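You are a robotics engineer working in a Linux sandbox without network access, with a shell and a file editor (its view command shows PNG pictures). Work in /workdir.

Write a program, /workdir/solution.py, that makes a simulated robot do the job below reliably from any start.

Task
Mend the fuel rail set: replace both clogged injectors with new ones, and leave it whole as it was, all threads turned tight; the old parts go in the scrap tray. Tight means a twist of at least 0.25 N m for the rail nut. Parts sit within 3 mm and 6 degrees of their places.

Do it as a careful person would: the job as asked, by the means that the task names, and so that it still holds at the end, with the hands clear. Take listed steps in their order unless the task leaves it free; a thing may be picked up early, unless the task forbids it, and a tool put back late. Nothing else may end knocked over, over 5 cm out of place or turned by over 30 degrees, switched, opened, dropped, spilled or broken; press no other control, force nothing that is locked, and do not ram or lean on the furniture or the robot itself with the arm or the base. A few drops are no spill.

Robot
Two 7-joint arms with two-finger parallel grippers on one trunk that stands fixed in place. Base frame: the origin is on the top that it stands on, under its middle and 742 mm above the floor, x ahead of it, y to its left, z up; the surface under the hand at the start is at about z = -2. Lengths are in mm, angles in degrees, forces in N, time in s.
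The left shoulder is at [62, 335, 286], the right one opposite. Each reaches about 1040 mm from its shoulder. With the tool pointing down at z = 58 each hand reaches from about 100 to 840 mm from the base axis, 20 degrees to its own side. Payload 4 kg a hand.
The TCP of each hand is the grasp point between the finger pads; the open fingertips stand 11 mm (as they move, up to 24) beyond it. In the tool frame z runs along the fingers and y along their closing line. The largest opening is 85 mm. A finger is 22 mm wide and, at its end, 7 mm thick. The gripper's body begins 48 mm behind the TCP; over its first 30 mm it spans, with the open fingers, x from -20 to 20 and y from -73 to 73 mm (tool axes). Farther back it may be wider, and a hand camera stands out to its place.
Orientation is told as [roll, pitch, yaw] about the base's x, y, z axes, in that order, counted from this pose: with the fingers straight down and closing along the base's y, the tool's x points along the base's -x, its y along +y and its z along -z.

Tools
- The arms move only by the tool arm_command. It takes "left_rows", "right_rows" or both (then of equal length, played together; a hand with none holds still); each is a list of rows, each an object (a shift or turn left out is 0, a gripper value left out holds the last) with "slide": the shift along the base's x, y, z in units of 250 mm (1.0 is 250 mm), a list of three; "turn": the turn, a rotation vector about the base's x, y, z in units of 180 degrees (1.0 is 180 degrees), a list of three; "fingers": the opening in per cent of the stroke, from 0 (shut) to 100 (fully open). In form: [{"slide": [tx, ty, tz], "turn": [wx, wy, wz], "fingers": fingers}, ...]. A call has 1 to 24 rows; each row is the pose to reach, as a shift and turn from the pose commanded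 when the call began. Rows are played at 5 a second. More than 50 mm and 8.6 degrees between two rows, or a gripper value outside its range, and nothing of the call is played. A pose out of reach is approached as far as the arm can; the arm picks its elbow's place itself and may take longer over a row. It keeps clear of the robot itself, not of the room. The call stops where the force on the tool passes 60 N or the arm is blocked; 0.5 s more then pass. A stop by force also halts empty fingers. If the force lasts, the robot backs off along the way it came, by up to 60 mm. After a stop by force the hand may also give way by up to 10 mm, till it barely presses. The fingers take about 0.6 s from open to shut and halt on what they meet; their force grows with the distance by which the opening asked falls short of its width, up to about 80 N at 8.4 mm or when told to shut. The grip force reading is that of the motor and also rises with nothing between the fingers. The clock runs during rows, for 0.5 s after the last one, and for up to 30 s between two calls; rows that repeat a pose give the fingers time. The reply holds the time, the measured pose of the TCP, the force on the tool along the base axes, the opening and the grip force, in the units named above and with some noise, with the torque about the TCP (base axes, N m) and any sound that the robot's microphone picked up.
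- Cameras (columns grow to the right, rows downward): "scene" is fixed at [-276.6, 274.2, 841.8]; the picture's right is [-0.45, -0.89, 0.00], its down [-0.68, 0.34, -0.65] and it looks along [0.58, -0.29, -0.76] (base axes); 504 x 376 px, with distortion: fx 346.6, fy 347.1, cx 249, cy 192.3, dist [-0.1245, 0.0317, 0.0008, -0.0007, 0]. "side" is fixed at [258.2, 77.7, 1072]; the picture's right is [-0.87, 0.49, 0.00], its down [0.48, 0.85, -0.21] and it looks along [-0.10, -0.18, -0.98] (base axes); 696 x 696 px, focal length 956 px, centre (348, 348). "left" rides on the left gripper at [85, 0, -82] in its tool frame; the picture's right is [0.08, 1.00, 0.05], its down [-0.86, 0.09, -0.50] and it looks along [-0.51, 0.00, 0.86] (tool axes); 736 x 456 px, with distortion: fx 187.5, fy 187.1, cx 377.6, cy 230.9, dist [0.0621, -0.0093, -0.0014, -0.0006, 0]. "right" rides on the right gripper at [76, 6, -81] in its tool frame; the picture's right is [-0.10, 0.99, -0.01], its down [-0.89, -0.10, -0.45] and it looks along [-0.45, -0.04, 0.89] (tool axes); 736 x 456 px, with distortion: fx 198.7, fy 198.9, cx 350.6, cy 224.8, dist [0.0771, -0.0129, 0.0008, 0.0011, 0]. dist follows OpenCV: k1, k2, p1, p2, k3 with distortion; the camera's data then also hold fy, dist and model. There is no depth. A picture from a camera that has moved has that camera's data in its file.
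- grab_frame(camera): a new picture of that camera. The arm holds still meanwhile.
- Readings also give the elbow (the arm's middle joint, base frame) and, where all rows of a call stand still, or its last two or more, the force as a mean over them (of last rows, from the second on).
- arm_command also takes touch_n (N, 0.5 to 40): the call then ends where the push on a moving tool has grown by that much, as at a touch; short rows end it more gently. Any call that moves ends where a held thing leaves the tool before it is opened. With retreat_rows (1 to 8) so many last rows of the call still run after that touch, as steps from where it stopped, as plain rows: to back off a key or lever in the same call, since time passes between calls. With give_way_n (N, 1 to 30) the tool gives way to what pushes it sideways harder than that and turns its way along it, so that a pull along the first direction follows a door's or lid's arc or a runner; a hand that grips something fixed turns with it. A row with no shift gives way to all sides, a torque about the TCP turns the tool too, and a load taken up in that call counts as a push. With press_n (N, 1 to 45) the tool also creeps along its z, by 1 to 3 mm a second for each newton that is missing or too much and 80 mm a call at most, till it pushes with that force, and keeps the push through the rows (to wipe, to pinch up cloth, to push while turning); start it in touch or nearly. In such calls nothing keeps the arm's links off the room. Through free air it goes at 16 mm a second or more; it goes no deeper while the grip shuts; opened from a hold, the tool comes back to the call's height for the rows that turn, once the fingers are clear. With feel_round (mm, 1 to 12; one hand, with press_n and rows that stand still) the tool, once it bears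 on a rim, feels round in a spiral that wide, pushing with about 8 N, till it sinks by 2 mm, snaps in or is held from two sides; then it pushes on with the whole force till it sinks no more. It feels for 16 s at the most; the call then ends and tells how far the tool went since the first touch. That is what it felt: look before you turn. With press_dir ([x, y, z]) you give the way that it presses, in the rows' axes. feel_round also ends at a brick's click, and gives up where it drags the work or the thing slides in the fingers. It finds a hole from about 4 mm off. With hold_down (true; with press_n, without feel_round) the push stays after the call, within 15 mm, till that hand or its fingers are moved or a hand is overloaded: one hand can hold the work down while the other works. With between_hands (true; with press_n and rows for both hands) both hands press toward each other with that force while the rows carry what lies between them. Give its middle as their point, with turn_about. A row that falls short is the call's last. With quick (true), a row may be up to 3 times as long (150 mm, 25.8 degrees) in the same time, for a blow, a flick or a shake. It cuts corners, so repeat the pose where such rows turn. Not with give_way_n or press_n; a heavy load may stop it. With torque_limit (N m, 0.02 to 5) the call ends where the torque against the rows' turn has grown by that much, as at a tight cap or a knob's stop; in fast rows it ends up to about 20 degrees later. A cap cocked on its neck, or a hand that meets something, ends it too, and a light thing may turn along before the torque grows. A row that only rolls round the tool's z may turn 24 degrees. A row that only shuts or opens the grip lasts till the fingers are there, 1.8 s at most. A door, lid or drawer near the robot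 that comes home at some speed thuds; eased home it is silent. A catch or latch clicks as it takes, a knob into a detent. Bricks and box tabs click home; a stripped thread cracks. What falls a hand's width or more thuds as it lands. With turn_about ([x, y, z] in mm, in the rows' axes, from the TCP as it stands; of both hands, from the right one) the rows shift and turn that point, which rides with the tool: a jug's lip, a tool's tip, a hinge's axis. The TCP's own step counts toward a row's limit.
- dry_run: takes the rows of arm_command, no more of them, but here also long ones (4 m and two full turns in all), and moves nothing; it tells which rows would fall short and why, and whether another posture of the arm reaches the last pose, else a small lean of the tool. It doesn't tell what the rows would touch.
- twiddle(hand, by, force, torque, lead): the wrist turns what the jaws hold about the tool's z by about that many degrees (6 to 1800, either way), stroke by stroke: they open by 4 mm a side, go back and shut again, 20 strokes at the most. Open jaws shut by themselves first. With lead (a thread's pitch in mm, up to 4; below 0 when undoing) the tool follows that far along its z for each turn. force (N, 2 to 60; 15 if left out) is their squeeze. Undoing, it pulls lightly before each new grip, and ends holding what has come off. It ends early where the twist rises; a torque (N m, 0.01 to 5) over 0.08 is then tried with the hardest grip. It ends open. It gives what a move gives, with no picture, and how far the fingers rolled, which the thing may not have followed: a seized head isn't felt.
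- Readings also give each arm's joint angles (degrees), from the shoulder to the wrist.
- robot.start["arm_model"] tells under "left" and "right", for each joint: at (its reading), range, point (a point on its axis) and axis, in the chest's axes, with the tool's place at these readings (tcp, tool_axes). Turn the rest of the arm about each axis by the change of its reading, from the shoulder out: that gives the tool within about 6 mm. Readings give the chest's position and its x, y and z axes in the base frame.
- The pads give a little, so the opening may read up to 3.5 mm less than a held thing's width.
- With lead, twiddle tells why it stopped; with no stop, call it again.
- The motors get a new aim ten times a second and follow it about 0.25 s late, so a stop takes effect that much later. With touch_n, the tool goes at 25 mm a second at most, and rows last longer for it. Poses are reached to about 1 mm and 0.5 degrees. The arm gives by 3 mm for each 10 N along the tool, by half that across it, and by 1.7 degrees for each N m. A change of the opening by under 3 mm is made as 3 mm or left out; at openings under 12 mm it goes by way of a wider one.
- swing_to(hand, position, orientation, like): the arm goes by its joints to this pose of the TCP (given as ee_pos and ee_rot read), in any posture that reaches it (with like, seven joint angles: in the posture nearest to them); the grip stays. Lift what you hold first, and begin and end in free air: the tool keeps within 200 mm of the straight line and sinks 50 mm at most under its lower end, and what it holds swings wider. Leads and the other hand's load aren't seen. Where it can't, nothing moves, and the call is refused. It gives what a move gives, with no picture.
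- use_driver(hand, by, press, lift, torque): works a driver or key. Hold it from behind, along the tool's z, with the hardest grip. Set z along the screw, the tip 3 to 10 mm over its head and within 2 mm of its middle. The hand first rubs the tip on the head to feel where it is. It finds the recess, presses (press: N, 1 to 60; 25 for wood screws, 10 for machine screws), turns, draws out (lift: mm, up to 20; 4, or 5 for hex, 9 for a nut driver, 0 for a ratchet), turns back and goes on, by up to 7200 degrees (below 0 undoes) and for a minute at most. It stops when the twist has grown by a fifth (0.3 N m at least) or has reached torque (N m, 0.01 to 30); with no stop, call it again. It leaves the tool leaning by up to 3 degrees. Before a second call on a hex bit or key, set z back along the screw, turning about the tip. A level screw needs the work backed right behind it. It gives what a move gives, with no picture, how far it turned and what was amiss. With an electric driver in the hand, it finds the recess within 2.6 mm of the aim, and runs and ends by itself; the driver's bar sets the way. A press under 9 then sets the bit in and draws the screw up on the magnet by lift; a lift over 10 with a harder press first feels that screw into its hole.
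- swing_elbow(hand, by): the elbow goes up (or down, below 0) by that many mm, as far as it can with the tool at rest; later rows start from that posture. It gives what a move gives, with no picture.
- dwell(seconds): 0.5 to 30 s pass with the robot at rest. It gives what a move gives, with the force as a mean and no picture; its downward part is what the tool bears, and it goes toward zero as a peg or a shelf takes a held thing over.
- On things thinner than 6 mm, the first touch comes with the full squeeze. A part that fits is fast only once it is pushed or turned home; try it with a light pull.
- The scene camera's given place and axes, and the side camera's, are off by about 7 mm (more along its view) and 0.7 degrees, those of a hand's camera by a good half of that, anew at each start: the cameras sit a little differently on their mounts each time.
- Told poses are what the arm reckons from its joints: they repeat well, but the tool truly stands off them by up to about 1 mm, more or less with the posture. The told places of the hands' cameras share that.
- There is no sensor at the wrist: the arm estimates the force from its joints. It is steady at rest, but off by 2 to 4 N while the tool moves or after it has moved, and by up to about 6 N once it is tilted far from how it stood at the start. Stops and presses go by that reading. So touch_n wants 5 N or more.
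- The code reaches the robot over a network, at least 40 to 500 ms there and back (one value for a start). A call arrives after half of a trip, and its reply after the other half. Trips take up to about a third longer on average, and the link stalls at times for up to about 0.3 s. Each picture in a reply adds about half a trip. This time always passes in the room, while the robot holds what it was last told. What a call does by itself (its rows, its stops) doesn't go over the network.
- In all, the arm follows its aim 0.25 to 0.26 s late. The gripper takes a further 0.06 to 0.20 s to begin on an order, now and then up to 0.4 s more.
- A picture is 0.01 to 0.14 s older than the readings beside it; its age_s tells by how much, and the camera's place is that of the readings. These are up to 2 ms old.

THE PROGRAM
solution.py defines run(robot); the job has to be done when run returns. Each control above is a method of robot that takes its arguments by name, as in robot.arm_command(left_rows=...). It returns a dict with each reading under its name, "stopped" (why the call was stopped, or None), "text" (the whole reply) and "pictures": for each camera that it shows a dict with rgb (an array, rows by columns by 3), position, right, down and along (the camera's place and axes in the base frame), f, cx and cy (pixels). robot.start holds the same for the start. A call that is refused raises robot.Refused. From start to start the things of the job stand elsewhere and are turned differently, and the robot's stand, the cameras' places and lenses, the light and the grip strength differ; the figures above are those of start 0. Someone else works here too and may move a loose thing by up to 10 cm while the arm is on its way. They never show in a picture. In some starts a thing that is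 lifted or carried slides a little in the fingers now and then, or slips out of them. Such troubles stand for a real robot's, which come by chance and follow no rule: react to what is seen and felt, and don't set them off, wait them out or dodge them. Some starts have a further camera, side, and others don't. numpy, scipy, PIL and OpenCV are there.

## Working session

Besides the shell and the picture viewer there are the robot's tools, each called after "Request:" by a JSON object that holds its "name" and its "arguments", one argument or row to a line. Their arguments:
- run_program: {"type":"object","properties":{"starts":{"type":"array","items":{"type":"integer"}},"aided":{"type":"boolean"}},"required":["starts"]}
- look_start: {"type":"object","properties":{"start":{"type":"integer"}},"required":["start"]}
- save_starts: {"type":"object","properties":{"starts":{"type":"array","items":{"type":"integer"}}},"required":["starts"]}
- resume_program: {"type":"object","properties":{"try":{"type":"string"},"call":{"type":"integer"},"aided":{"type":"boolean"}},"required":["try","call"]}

Start 0 reads:
t: 0.0
left_ee_pos: [367.2, 79.6, 373.0]
left_ee_rot: [0.0, 0.1, -0.1]
left_contact_force: [0.3, -0.2, -0.2]
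left_wrist_torque: [-0.02, 0.02, 0.02]
left_finger_gap: 85.3
left_grip_force: 0.1
left_joint angles: [25.7, 12.3, -17.2, 81.0, 3.5, 87.4, 137.5]
left_elbow: [141.0, 296.9, 697.1]
right_ee_pos: [465.4, -400.1, 352.1]
right_ee_rot: [-0.2, 0.1, 0.0]
right_contact_force: [0.0, 0.2, -0.2]
right_wrist_torque: [-0.01, 0.0, 0.0]
right_finger_gap: 85.3
right_grip_force: 0.0
right_joint angles: [38.5, 23.2, 73.0, 84.1, -22.0, 88.9, -146.5]
right_elbow: [200.1, -231.2, 670.0]
chest position: [-0.0, 0.1, 285.6]
chest axes: [[1.0, -0.0002, 0.0], [0.0002, 1.0, 0.0], [0.0, 0.0, 1.0]]
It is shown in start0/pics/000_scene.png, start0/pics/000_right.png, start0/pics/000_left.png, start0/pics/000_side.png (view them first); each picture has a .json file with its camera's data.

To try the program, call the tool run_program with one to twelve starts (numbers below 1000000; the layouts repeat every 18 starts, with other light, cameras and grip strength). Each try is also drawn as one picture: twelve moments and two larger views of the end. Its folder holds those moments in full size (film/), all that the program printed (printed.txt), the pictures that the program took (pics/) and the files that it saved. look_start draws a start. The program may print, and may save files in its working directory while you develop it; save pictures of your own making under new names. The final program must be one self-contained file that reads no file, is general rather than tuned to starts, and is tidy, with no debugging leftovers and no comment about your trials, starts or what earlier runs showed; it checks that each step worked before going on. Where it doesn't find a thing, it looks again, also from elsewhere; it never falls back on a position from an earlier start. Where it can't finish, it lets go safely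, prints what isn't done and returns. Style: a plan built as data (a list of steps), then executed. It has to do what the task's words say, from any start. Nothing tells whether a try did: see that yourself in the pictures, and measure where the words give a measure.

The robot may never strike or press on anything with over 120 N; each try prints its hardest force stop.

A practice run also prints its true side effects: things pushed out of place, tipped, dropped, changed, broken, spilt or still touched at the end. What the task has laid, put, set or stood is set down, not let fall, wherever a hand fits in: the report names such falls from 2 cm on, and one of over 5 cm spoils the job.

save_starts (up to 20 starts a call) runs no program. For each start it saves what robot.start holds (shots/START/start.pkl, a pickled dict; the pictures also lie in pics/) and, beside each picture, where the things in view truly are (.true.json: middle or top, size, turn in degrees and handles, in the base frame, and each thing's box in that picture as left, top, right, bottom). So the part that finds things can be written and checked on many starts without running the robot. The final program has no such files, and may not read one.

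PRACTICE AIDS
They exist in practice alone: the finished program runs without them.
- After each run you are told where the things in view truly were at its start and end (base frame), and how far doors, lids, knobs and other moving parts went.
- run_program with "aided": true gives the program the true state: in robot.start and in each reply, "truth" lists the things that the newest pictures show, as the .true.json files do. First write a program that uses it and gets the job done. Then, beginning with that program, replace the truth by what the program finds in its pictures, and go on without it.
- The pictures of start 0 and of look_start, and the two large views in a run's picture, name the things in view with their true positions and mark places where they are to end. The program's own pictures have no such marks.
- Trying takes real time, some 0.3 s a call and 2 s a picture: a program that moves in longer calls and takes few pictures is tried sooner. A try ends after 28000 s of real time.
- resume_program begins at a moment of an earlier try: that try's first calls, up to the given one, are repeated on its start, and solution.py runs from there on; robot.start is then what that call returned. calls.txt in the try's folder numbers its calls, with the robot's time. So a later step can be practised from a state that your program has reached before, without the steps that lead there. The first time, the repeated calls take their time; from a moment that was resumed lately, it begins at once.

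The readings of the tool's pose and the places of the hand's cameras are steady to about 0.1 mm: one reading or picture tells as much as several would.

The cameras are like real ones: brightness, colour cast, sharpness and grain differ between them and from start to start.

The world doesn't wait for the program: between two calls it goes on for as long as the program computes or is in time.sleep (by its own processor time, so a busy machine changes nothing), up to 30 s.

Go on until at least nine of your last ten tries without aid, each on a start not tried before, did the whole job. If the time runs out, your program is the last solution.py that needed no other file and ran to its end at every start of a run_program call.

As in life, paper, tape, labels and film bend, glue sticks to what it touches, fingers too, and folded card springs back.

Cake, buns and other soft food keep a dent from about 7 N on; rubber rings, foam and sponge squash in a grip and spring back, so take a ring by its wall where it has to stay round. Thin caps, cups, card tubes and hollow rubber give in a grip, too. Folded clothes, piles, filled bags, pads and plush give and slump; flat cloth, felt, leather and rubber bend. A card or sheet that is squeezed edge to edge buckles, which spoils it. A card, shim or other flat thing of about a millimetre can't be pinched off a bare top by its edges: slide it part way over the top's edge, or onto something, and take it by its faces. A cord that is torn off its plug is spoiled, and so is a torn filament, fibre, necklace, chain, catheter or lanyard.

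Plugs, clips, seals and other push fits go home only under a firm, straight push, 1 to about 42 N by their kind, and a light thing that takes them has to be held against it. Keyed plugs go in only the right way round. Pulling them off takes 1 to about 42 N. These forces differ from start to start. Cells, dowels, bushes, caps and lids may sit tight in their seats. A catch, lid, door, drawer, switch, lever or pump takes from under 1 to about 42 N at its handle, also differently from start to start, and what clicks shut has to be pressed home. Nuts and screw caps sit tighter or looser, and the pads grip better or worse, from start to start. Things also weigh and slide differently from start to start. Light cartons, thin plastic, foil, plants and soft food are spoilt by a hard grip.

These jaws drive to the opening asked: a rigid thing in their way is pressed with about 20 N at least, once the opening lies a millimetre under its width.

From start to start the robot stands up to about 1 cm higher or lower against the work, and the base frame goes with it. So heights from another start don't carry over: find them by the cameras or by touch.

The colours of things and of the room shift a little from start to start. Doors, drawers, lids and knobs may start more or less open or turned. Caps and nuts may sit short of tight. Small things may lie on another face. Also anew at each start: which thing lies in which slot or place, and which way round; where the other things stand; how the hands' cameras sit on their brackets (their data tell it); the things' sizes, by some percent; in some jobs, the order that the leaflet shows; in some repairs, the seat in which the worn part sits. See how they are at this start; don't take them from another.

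```bash
cd /workdir; ls -laR . | head -50; cat start0/pics/*.json; nproc; python3 -c "import cv2, scipy, numpy; print(cv2.__version__, scipy.__version__, numpy.__version__)"
```

```text
.:
total 16
drwxr-xr-x  4 agent agent 4096 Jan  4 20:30 .
drwxr-xr-x 22 root  root  4096 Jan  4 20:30 ..
drwxr-xr-x  2 agent agent 4096 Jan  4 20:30 pics
drwxr-xr-x  3 agent agent 4096 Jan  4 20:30 start0

./pics:
total 8
drwxr-xr-x 2 agent agent 4096 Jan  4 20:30 .
drwxr-xr-x 4 agent agent 4096 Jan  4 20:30 ..

./start0:
total 12
drwxr-xr-x 3 agent agent 4096 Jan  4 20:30 .
drwxr-xr-x 4 agent agent 4096 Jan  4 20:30 ..
drwxr-xr-x 2 agent agent 4096 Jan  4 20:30 pics

./start0/pics:
total 1896
drwxr-xr-x 2 agent agent   4096 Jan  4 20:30 .
drwxr-xr-x 3 agent agent   4096 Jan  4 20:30 ..
-rw-r--r-- 1 agent agent    275 Jan  1  1970 000_left.json
-rw-r--r-- 1 agent agent 450342 Jan  1  1970 000_left.png
-rw-r--r-- 1 agent agent    274 Jan  1  1970 000_right.json
-rw-r--r-- 1 agent agent 369912 Jan  1  1970 000_right.png
-rw-r--r-- 1 agent agent    273 Jan  1  1970 000_scene.json
-rw-r--r-- 1 agent agent 307056 Jan  1  1970 000_scene.png
-rw-r--r-- 1 agent agent    194 Jan  1  1970 000_side.json
-rw-r--r-- 1 agent agent 782816 Jan  1  1970 000_side.png
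{"position": [281.6, 79.0, 457.3], "right": [-0.0789, 0.9956, -0.051], "down": [0.8597, 0.0938, 0.5021], "along": [0.5047, -0.0042, -0.8633], "f": 187.5, "cx": 377.6, "cy": 230.9, "fy": 187.1, "dist": [0.0621, -0.0093, -0.0014, -0.0006, 0], "model": "radial", "age_s": 0.045}{"position": [389.3, -393.8, 433.6], "right": [0.102, 0.9947, 0.0083], "down": [0.8871, -0.0947, 0.4518], "along": [0.4502, -0.0388, -0.8921], "f": 198.7, "cx": 350.6, "cy": 224.8, "fy": 198.9, "dist": [0.0771, -0.0129, 0.0008, 0.0011, 0], "model": "radial", "age_s": 0.029}{"position": [-276.6, 274.2, 841.8], "right": [-0.4499, -0.8931, 0.0], "down": [-0.6787, 0.342, -0.6499], "along": [0.5804, -0.2924, -0.76], "f": 346.6, "cx": 249.0, "cy": 192.3, "fy": 347.1, "dist": [-0.1245, 0.0317, 0.0008, -0.0007, 0], "model": "radial", "age_s": 0.074}{"position": [258.2, 77.7, 1072.0], "right": [-0.8721, 0.4894, 0.0], "down": [0.4789, 0.8534, -0.206], "along": [-0.1008, -0.1796, -0.9786], "f": 956.1, "cx": 348.0, "cy": 348.0, "age_s": 0.087}2
4.12.0 1.16.1 2.3.5
```

View /workdir/start0/pics/000_scene.png

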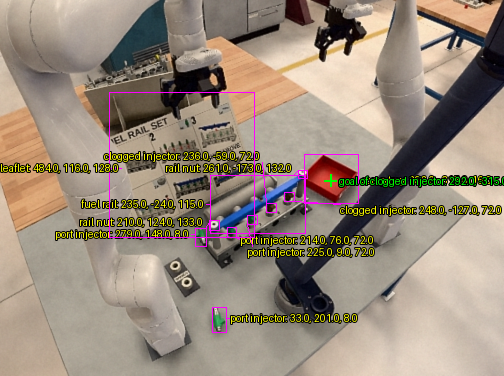

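View /workdir/start0/pics/000_side.png

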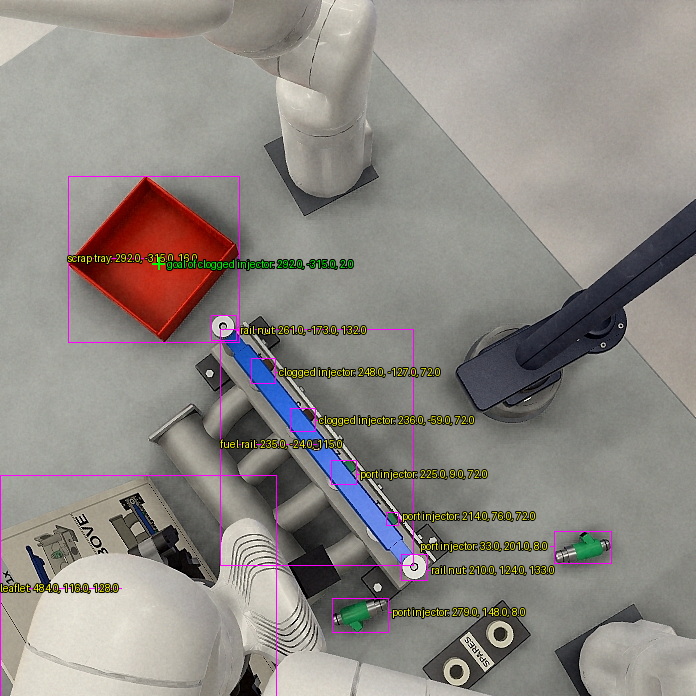

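View /workdir/start0/pics/000_left.png

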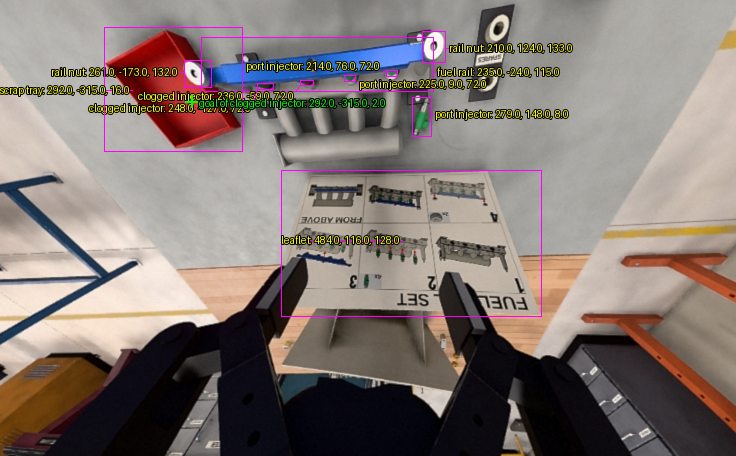

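View /workdir/start0/pics/000_right.png

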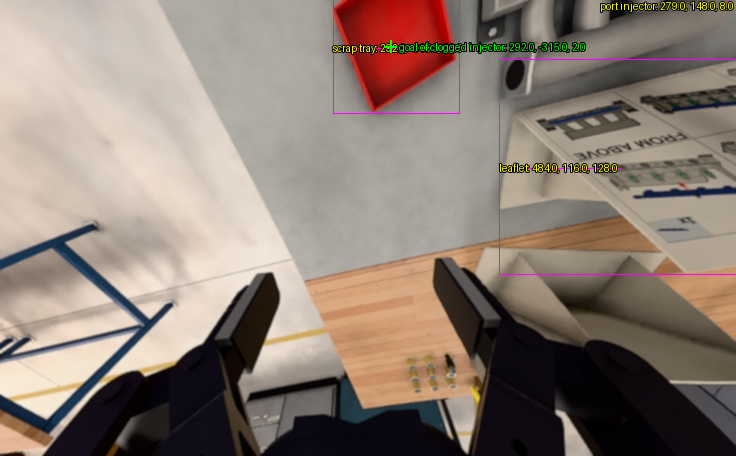

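Request:
{"name": "save_starts", "arguments": {
  "starts": [0,1,2,3,4,5,6,7,8,9,10,11,12,13,14,15,16,17]
}}

```text
shots/0: start.pkl, pics/000_scene.true.json, pics/000_right.true.json, pics/000_left.true.json, pics/000_side.true.json
shots/1: start.pkl, pics/000_scene.true.json, pics/000_right.true.json, pics/000_left.true.json, pics/000_side.true.json
shots/2: start.pkl, pics/000_scene.true.json, pics/000_right.true.json, pics/000_left.true.json, pics/000_side.true.json
shots/3: start.pkl, pics/000_scene.true.json, pics/000_right.true.json, pics/000_left.true.json, pics/000_side.true.json
shots/4: start.pkl, pics/000_scene.true.json, pics/000_right.true.json, pics/000_left.true.json, pics/000_side.true.json
shots/5: start.pkl, pics/000_scene.true.json, pics/000_right.true.json, pics/000_left.true.json, pics/000_side.true.json
shots/6: start.pkl, pics/000_scene.true.json, pics/000_right.true.json, pics/000_left.true.json, pics/000_side.true.json
shots/7: start.pkl, pics/000_scene.true.json, pics/000_right.true.json, pics/000_left.true.json, pics/000_side.true.json
shots/8: start.pkl, pics/000_scene.true.json, pics/000_right.true.json, pics/000_left.true.json, pics/000_side.true.json
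shots/9: start.pkl, pics/000_scene.true.json, pics/000_right.true.json, pics/000_left.true.json, pics/000_side.true.json
shots/10: start.pkl, pics/000_scene.true.json, pics/000_right.true.json, pics/000_left.true.json, pics/000_side.true.json
shots/11: start.pkl, pics/000_scene.true.json, pics/000_right.true.json, pics/000_left.true.json, pics/000_side.true.json
shots/12: start.pkl, pics/000_scene.true.json, pics/000_right.true.json, pics/000_left.true.json, pics/000_side.true.json
shots/13: start.pkl, pics/000_scene.true.json, pics/000_right.true.json, pics/000_left.true.json, pics/000_side.true.json
shots/14: start.pkl, pics/000_scene.true.json, pics/000_right.true.json, pics/000_left.true.json, pics/000_side.true.json
shots/15: start.pkl, pics/000_scene.true.json, pics/000_right.true.json, pics/000_left.true.json, pics/000_side.true.json
shots/16: start.pkl, pics/000_scene.true.json, pics/000_right.true.json, pics/000_left.true.json, pics/000_side.true.json
shots/17: start.pkl, pics/000_scene.true.json, pics/000_right.true.json, pics/000_left.true.json, pics/000_side.true.json
```

```bash
cd /workdir; ls shots/0 shots/0/pics; cat shots/0/pics/000_side.true.json; python3 -c "
import pickle
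s=pickle.load(open('shots/0/start.pkl','rb'))
for k,v in s.items():
    if k=='pictures':
        for c,p in v.items():
            print(c,{a:(b if a!='rgb' else b.shape) for a,b in p.items()})
    else: print(k,repr(v))
"
```

```text
shots/0:
pics
start.pkl

shots/0/pics:
000_left.json
000_left.png
000_left.true.json
000_right.json
000_right.png
000_right.true.json
000_scene.json
000_scene.png
000_scene.true.json
000_side.json
000_side.png
000_side.true.json
{"time_s": 0.0, "things": [{"name": "fuel rail", "centre": [235.0, -24.0, 115.0], "size": [323.0, 21.0, 44.0], "yaw": -80.0, "tilt": 0, "foot_top_z": [93.0, 137.0], "box": [220, 329, 413, 565]}, {"name": "port injector", "centre": [214.0, 76.0, 72.0], "size": [19.0, 29.0, 61.0], "yaw": -80.0, "tilt": 0, "foot_top_z": [41.0, 102.0], "box": [386, 512, 398, 525]}, {"name": "port injector", "centre": [225.0, 9.0, 72.0], "size": [19.0, 29.0, 61.0], "yaw": -80.0, "tilt": 0, "foot_top_z": [41.0, 102.0], "box": [331, 460, 356, 484]}, {"name": "port injector", "centre": [279.0, 148.0, 8.0], "size": [19.0, 29.0, 61.0], "yaw": 57.0, "tilt": 94, "foot_top_z": [-6.0, 22.0], "box": [332, 598, 388, 632]}, {"name": "port injector", "centre": [33.0, 201.0, 8.0], "size": [19.0, 29.0, 61.0], "yaw": 75.0, "tilt": 90, "foot_top_z": [-4.0, 20.0], "box": [554, 531, 611, 563]}, {"name": "rail nut", "centre": [210.0, 124.0, 133.0], "size": [24.0, 24.0, 14.0], "yaw": -71.0, "tilt": 0, "foot_top_z": [126.0, 140.0], "box": [401, 554, 427, 580]}, {"name": "rail nut", "centre": [261.0, -173.0, 132.0], "size": [24.0, 24.0, 14.0], "yaw": -149.0, "tilt": 0, "foot_top_z": [125.0, 139.0], "box": [211, 315, 236, 340]}, {"name": "clogged injector", "centre": [236.0, -59.0, 72.0], "size": [19.0, 29.0, 61.0], "yaw": -80.0, "tilt": 0, "foot_top_z": [41.0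, 102.0], "box": [290, 408, 315, 431]}, {"name": "clogged injector", "centre": [248.0, -127.0, 72.0], "size": [19.0, 29.0, 61.0], "yaw": -80.0, "tilt": 0, "foot_top_z": [41.0, 102.0], "box": [251, 358, 275, 383]}, {"name": "scrap tray inside", "top": [292.0, -315.0, 2.0], "size": [124.0, 124.0], "yaw": 113.0}, {"name": "leaflet", "centre": [484.0, 116.0, 128.0], "size": [412.0, 189.0, 260.0], "yaw": -84.0, "tilt": 0, "foot_top_z": [-2.0, 258.0], "box": [0, 475, 276, 696]}, {"name": "scrap tray", "centre": [292.0, -315.0, 16.0], "size": [136.0, 136.0, 36.0], "yaw": -67.0, "tilt": 0, "foot_top_z": [-2.0, 34.0], "box": [68, 176, 239, 342]}]}stopped None
text 't: 0.0\nleft_ee_pos: [367.2, 79.6, 373.0]\nleft_ee_rot: [0.0, 0.1, -0.1]\nleft_contact_force: [0.3, -0.2, -0.2]\nleft_wrist_torque: [-0.02, 0.02, 0.02]\nleft_finger_gap: 85.3\nleft_grip_force: 0.1\nleft_joint angles: [25.7, 12.3, -17.2, 81.0, 3.5, 87.4, 137.5]\nleft_elbow: [141.0, 296.9, 697.1]\nright_ee_pos: [465.4, -400.1, 352.1]\nright_ee_rot: [-0.2, 0.1, 0.0]\nright_contact_force: [0.0, 0.2, -0.2]\nright_wrist_torque: [-0.01, 0.0, 0.0]\nright_finger_gap: 85.3\nright_grip_force: 0.0\nright_joint angles: [38.5, 23.2, 73.0, 84.1, -22.0, 88.9, -146.5]\nright_elbow: [200.1, -231.2, 670.0]\nchest position: [-0.0, 0.1, 285.6]\nchest axes: [[1.0, -0.0002, 0.0], [0.0002, 1.0, 0.0], [0.0, 0.0, 1.0]]'
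t 0.0
left_ee_pos [367.2, 79.6, 373.0]
left_ee_rot [0.0, 0.1, -0.1]
left_contact_force [0.3, -0.2, -0.2]
left_wrist_torque [-0.02, 0.02, 0.02]
left_finger_gap 85.3
left_grip_force 0.1
left_joint angles [25.7, 12.3, -17.2, 81.0, 3.5, 87.4, 137.5]
left_elbow [141.0, 296.9, 697.1]
right_ee_pos [465.4, -400.1, 352.1]
right_ee_rot [-0.2, 0.1, 0.0]
right_contact_force [0.0, 0.2, -0.2]
right_wrist_torque [-0.01, 0.0, 0.0]
right_finger_gap 85.3
right_grip_force 0.0
right_joint angles [38.5, 23.2, 73.0, 84.1, -22.0, 88.9, -146.5]
right_elbow [200.1, -231.2, 670.0]
chest position [-0.0, 0.1, 285.6]
chest axes [[1.0, -0.0002, 0.0], [0.0002, 1.0, 0.0], [0.0, 0.0, 1.0]]
scene {'position': array([-276.6,  274.2,  841.8]), 'right': array([-0.4499, -0.8931,  0.    ]), 'down': array([-0.6787,  0.342 , -0.6499]), 'along': array([ 0.5804, -0.2924, -0.76  ]), 'f': 346.6, 'cx': 249.0, 'cy': 192.3, 'fy': 347.1, 'dist': array([-0.1245,  0.0317,  0.0008, -0.0007,  0.    ]), 'model': 'radial', 'age_s': 0.074, 'rgb': (376, 504, 3)}
right {'position': array([ 389.3, -393.8,  433.6]), 'right': array([0.102 , 0.9947, 0.0083]), 'down': array([ 0.8871, -0.0947,  0.4518]), 'along': array([ 0.4502, -0.0388, -0.8921]), 'f': 198.7, 'cx': 350.6, 'cy': 224.8, 'fy': 198.9, 'dist': array([ 0.0771, -0.0129,  0.0008,  0.0011,  0.    ]), 'model': 'radial', 'age_s': 0.029, 'rgb': (456, 736, 3)}
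left {'position': array([281.6,  79. , 457.3]), 'right': array([-0.0789,  0.9956, -0.051 ]), 'down': array([0.8597, 0.0938, 0.5021]), 'along': array([ 0.5047, -0.0042, -0.8633]), 'f': 187.5, 'cx': 377.6, 'cy': 230.9, 'fy': 187.1, 'dist': array([ 0.0621, -0.0093, -0.0014, -0.0006,  0.    ]), 'model': 'radial', 'age_s': 0.045, 'rgb': (456, 736, 3)}
side {'position': array([ 258.2,   77.7, 1072. ]), 'right': array([-0.8721,  0.4894,  0.    ]), 'down': array([ 0.4789,  0.8534, -0.206 ]), 'along': array([-0.1008, -0.1796, -0.9786]), 'f': 956.1, 'cx': 348.0, 'cy': 348.0, 'age_s': 0.087, 'rgb': (696, 696, 3)}
arm_model {'left': {'at': [25.67, 12.27, -17.16, 81.02, 3.52, 87.36, 137.5], 'range': [[-175.0, 175.0], [-126.0, 126.0], [-175.0, 175.0], [2.0, 145.0], [-175.0, 175.0], [-117.0, 117.0], [-175.0, 175.0]], 'point': [[60.0, 330.0, -128.3], [62.3, 334.8, 0.0], [105.4, 321.2, 205.6], [141.4, 297.2, 411.6], [290.3, 151.5, 402.0], [368.0, 79.7, 396.9], [367.5, 79.6, 229.4]], 'axis': [[0.0, 0.0, -1.0], [0.4332, 0.9013, 0.0], [0.1915, -0.0921, 0.9772], [0.6737, 0.7363, -0.0627], [0.7349, -0.6765, -0.048], [0.6772, 0.7358, -0.0013], [-0.0023, 0.0003, -1.0]], 'slides': [False, False, False, False, False, False, False], 'tcp': [367.2, 79.6, 87.4], 'tool_axes': [[-1.0, 0.0023, 0.0023], [0.0023, 1.0, 0.0003], [-0.0023, 0.0003, -1.0]]}, 'right': {'at': [38.53, 23.24, 73.02, 84.06, -22.01, 88.85, -146.46], 'range': [[-175.0, 175.0], [-126.0, 126.0], [-175.0, 175.0], [2.0, 145.0], [-175.0, 175.0], [-117.0, 117.0], [-175.0, 175.0]], 'point': [[60.0, -330.0, -128.3], [63.3, -334.2, 0.0], [132.3, -287.5, 193.3], [200.4, -230.8, 384.2], [377.3, -341.0, 377.8], [465.7, -399.4, 375.7], [465.6, -399.7, 208.2]], 'axis': [[0.0, 0.0, 1.0], [-0.623, 0.7823, 0.0], [-0.3087, -0.2458, -0.9188], [0.5056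, 0.7758, -0.3774], [-0.8333, 0.5525, 0.0195], [0.5526, 0.8335, -0.003], [0.0012, 0.0028, 1.0]], 'slides': [False, False, False, False, False, False, False], 'tcp': [465.4, -400.1, 66.2], 'tool_axes': [[-1.0, 0.0001, 0.0012], [0.0001, 1.0, -0.0028], [-0.0012, -0.0028, -1.0]]}}
```

```bash
cd /workdir; mkdir -p v; python3 -c "
import cv2, numpy as np
for cam,n in (('scene',3),('side',3)):
  for part in range(2):
    ims=[cv2.imread(f'shots/{i}/pics/000_{cam}.png') for i in range(part*9,part*9+9)]
    for i,im in enumerate(ims): cv2.putText(im,str(i+part*9),(5,25),0,0.8,(0,255,255),2)
    h=max(i.shape[0] for i in ims); w=max(i.shape[1] for i in ims)
    ims=[cv2.copyMakeBorder(i,0,h-i.shape[0],0,w-i.shape[1],0) for i in ims]
    M=np.vstack([np.hstack(ims[r*3:r*3+3]) for r in range(3)])
    cv2.imwrite(f'v/{cam}{part}.jpg',M)
"
```

```text
(no output)
```

View /workdir/v/scene0.jpg

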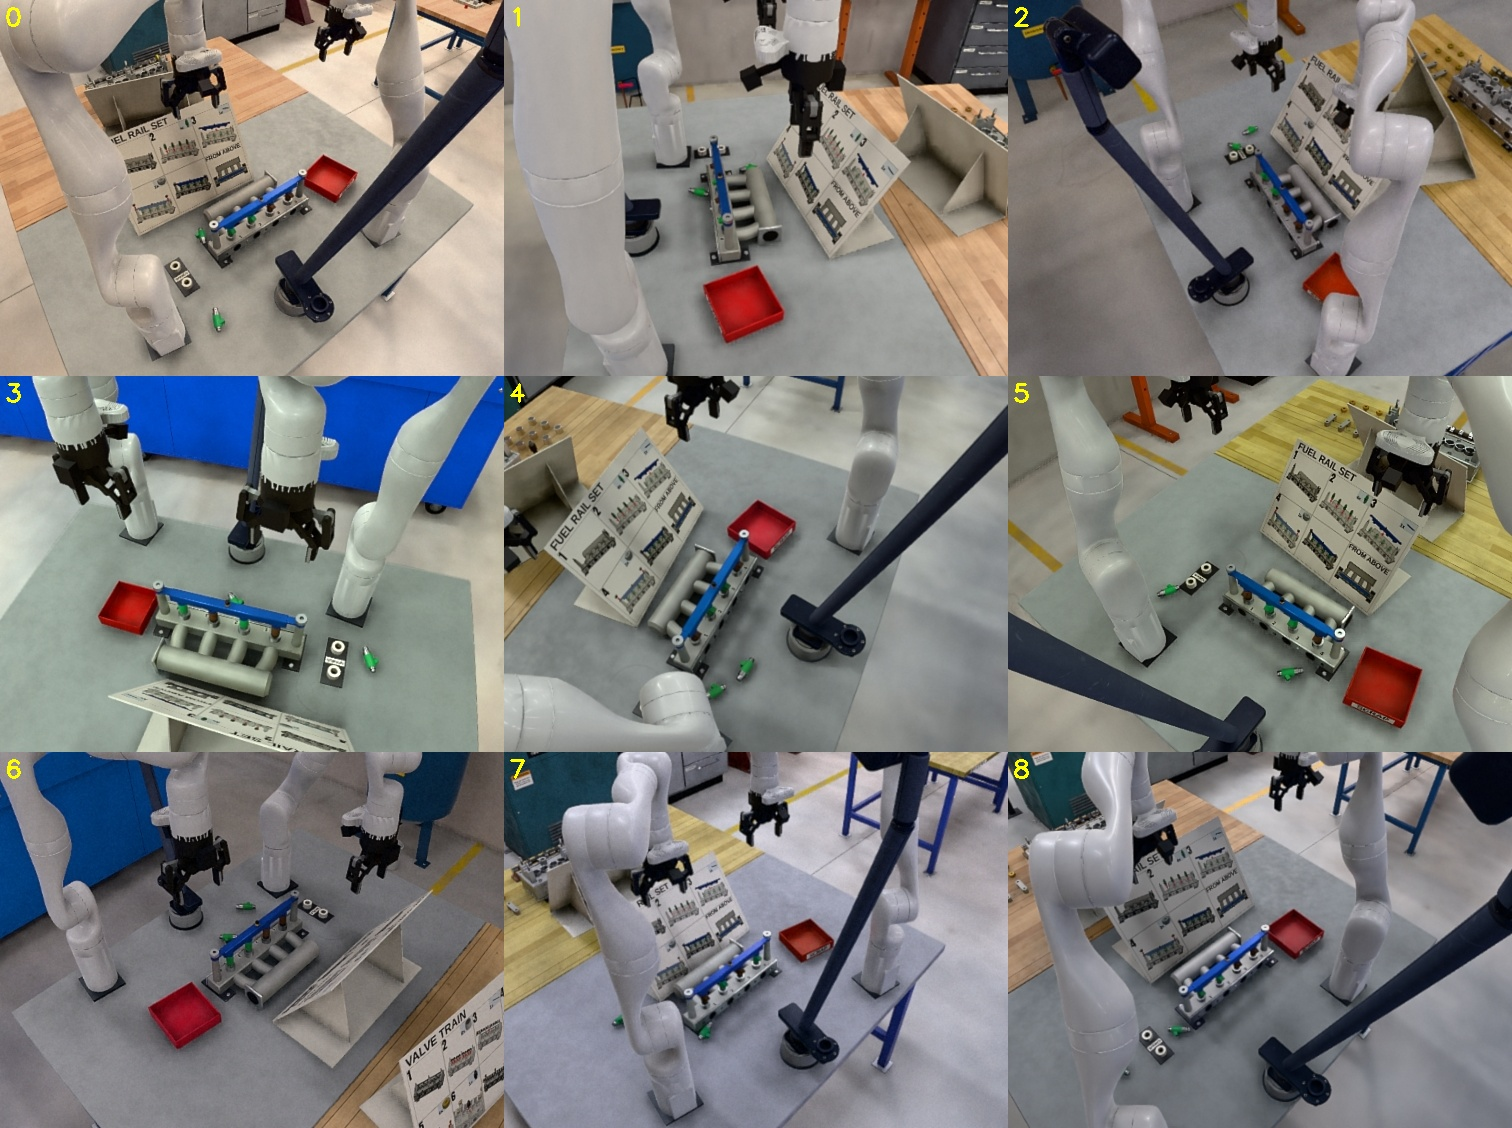

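View /workdir/v/scene1.jpg

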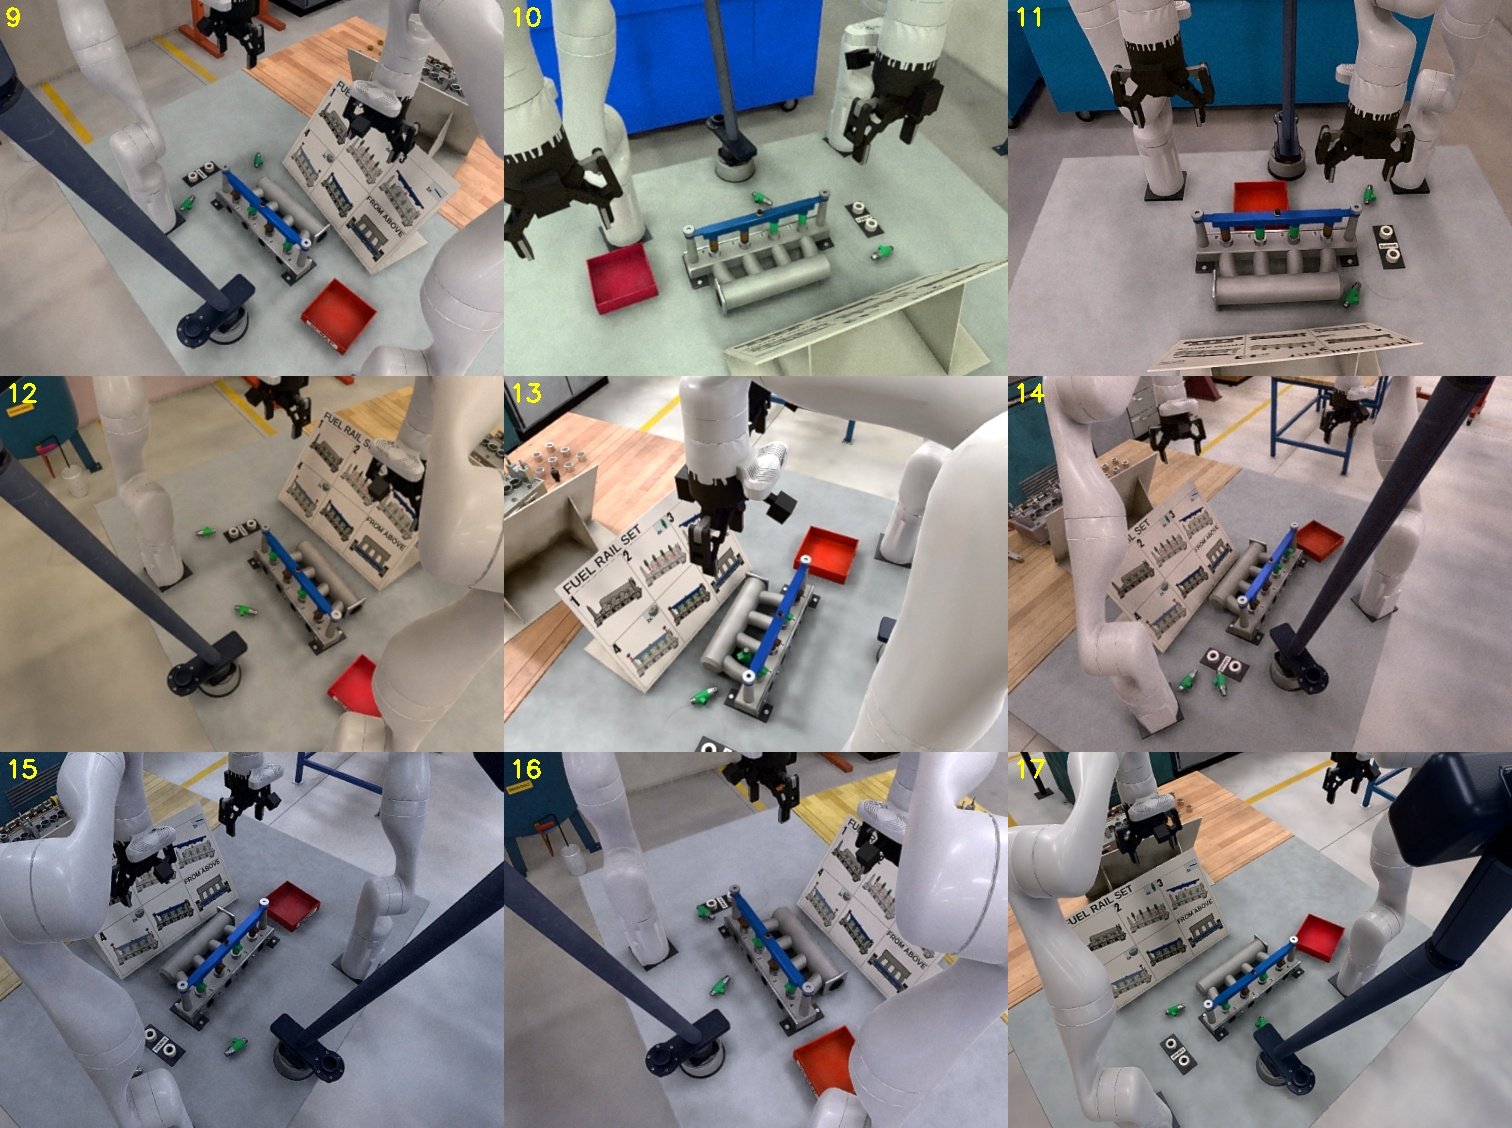

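View /workdir/v/side0.jpg

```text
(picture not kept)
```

View /workdir/v/side1.jpg

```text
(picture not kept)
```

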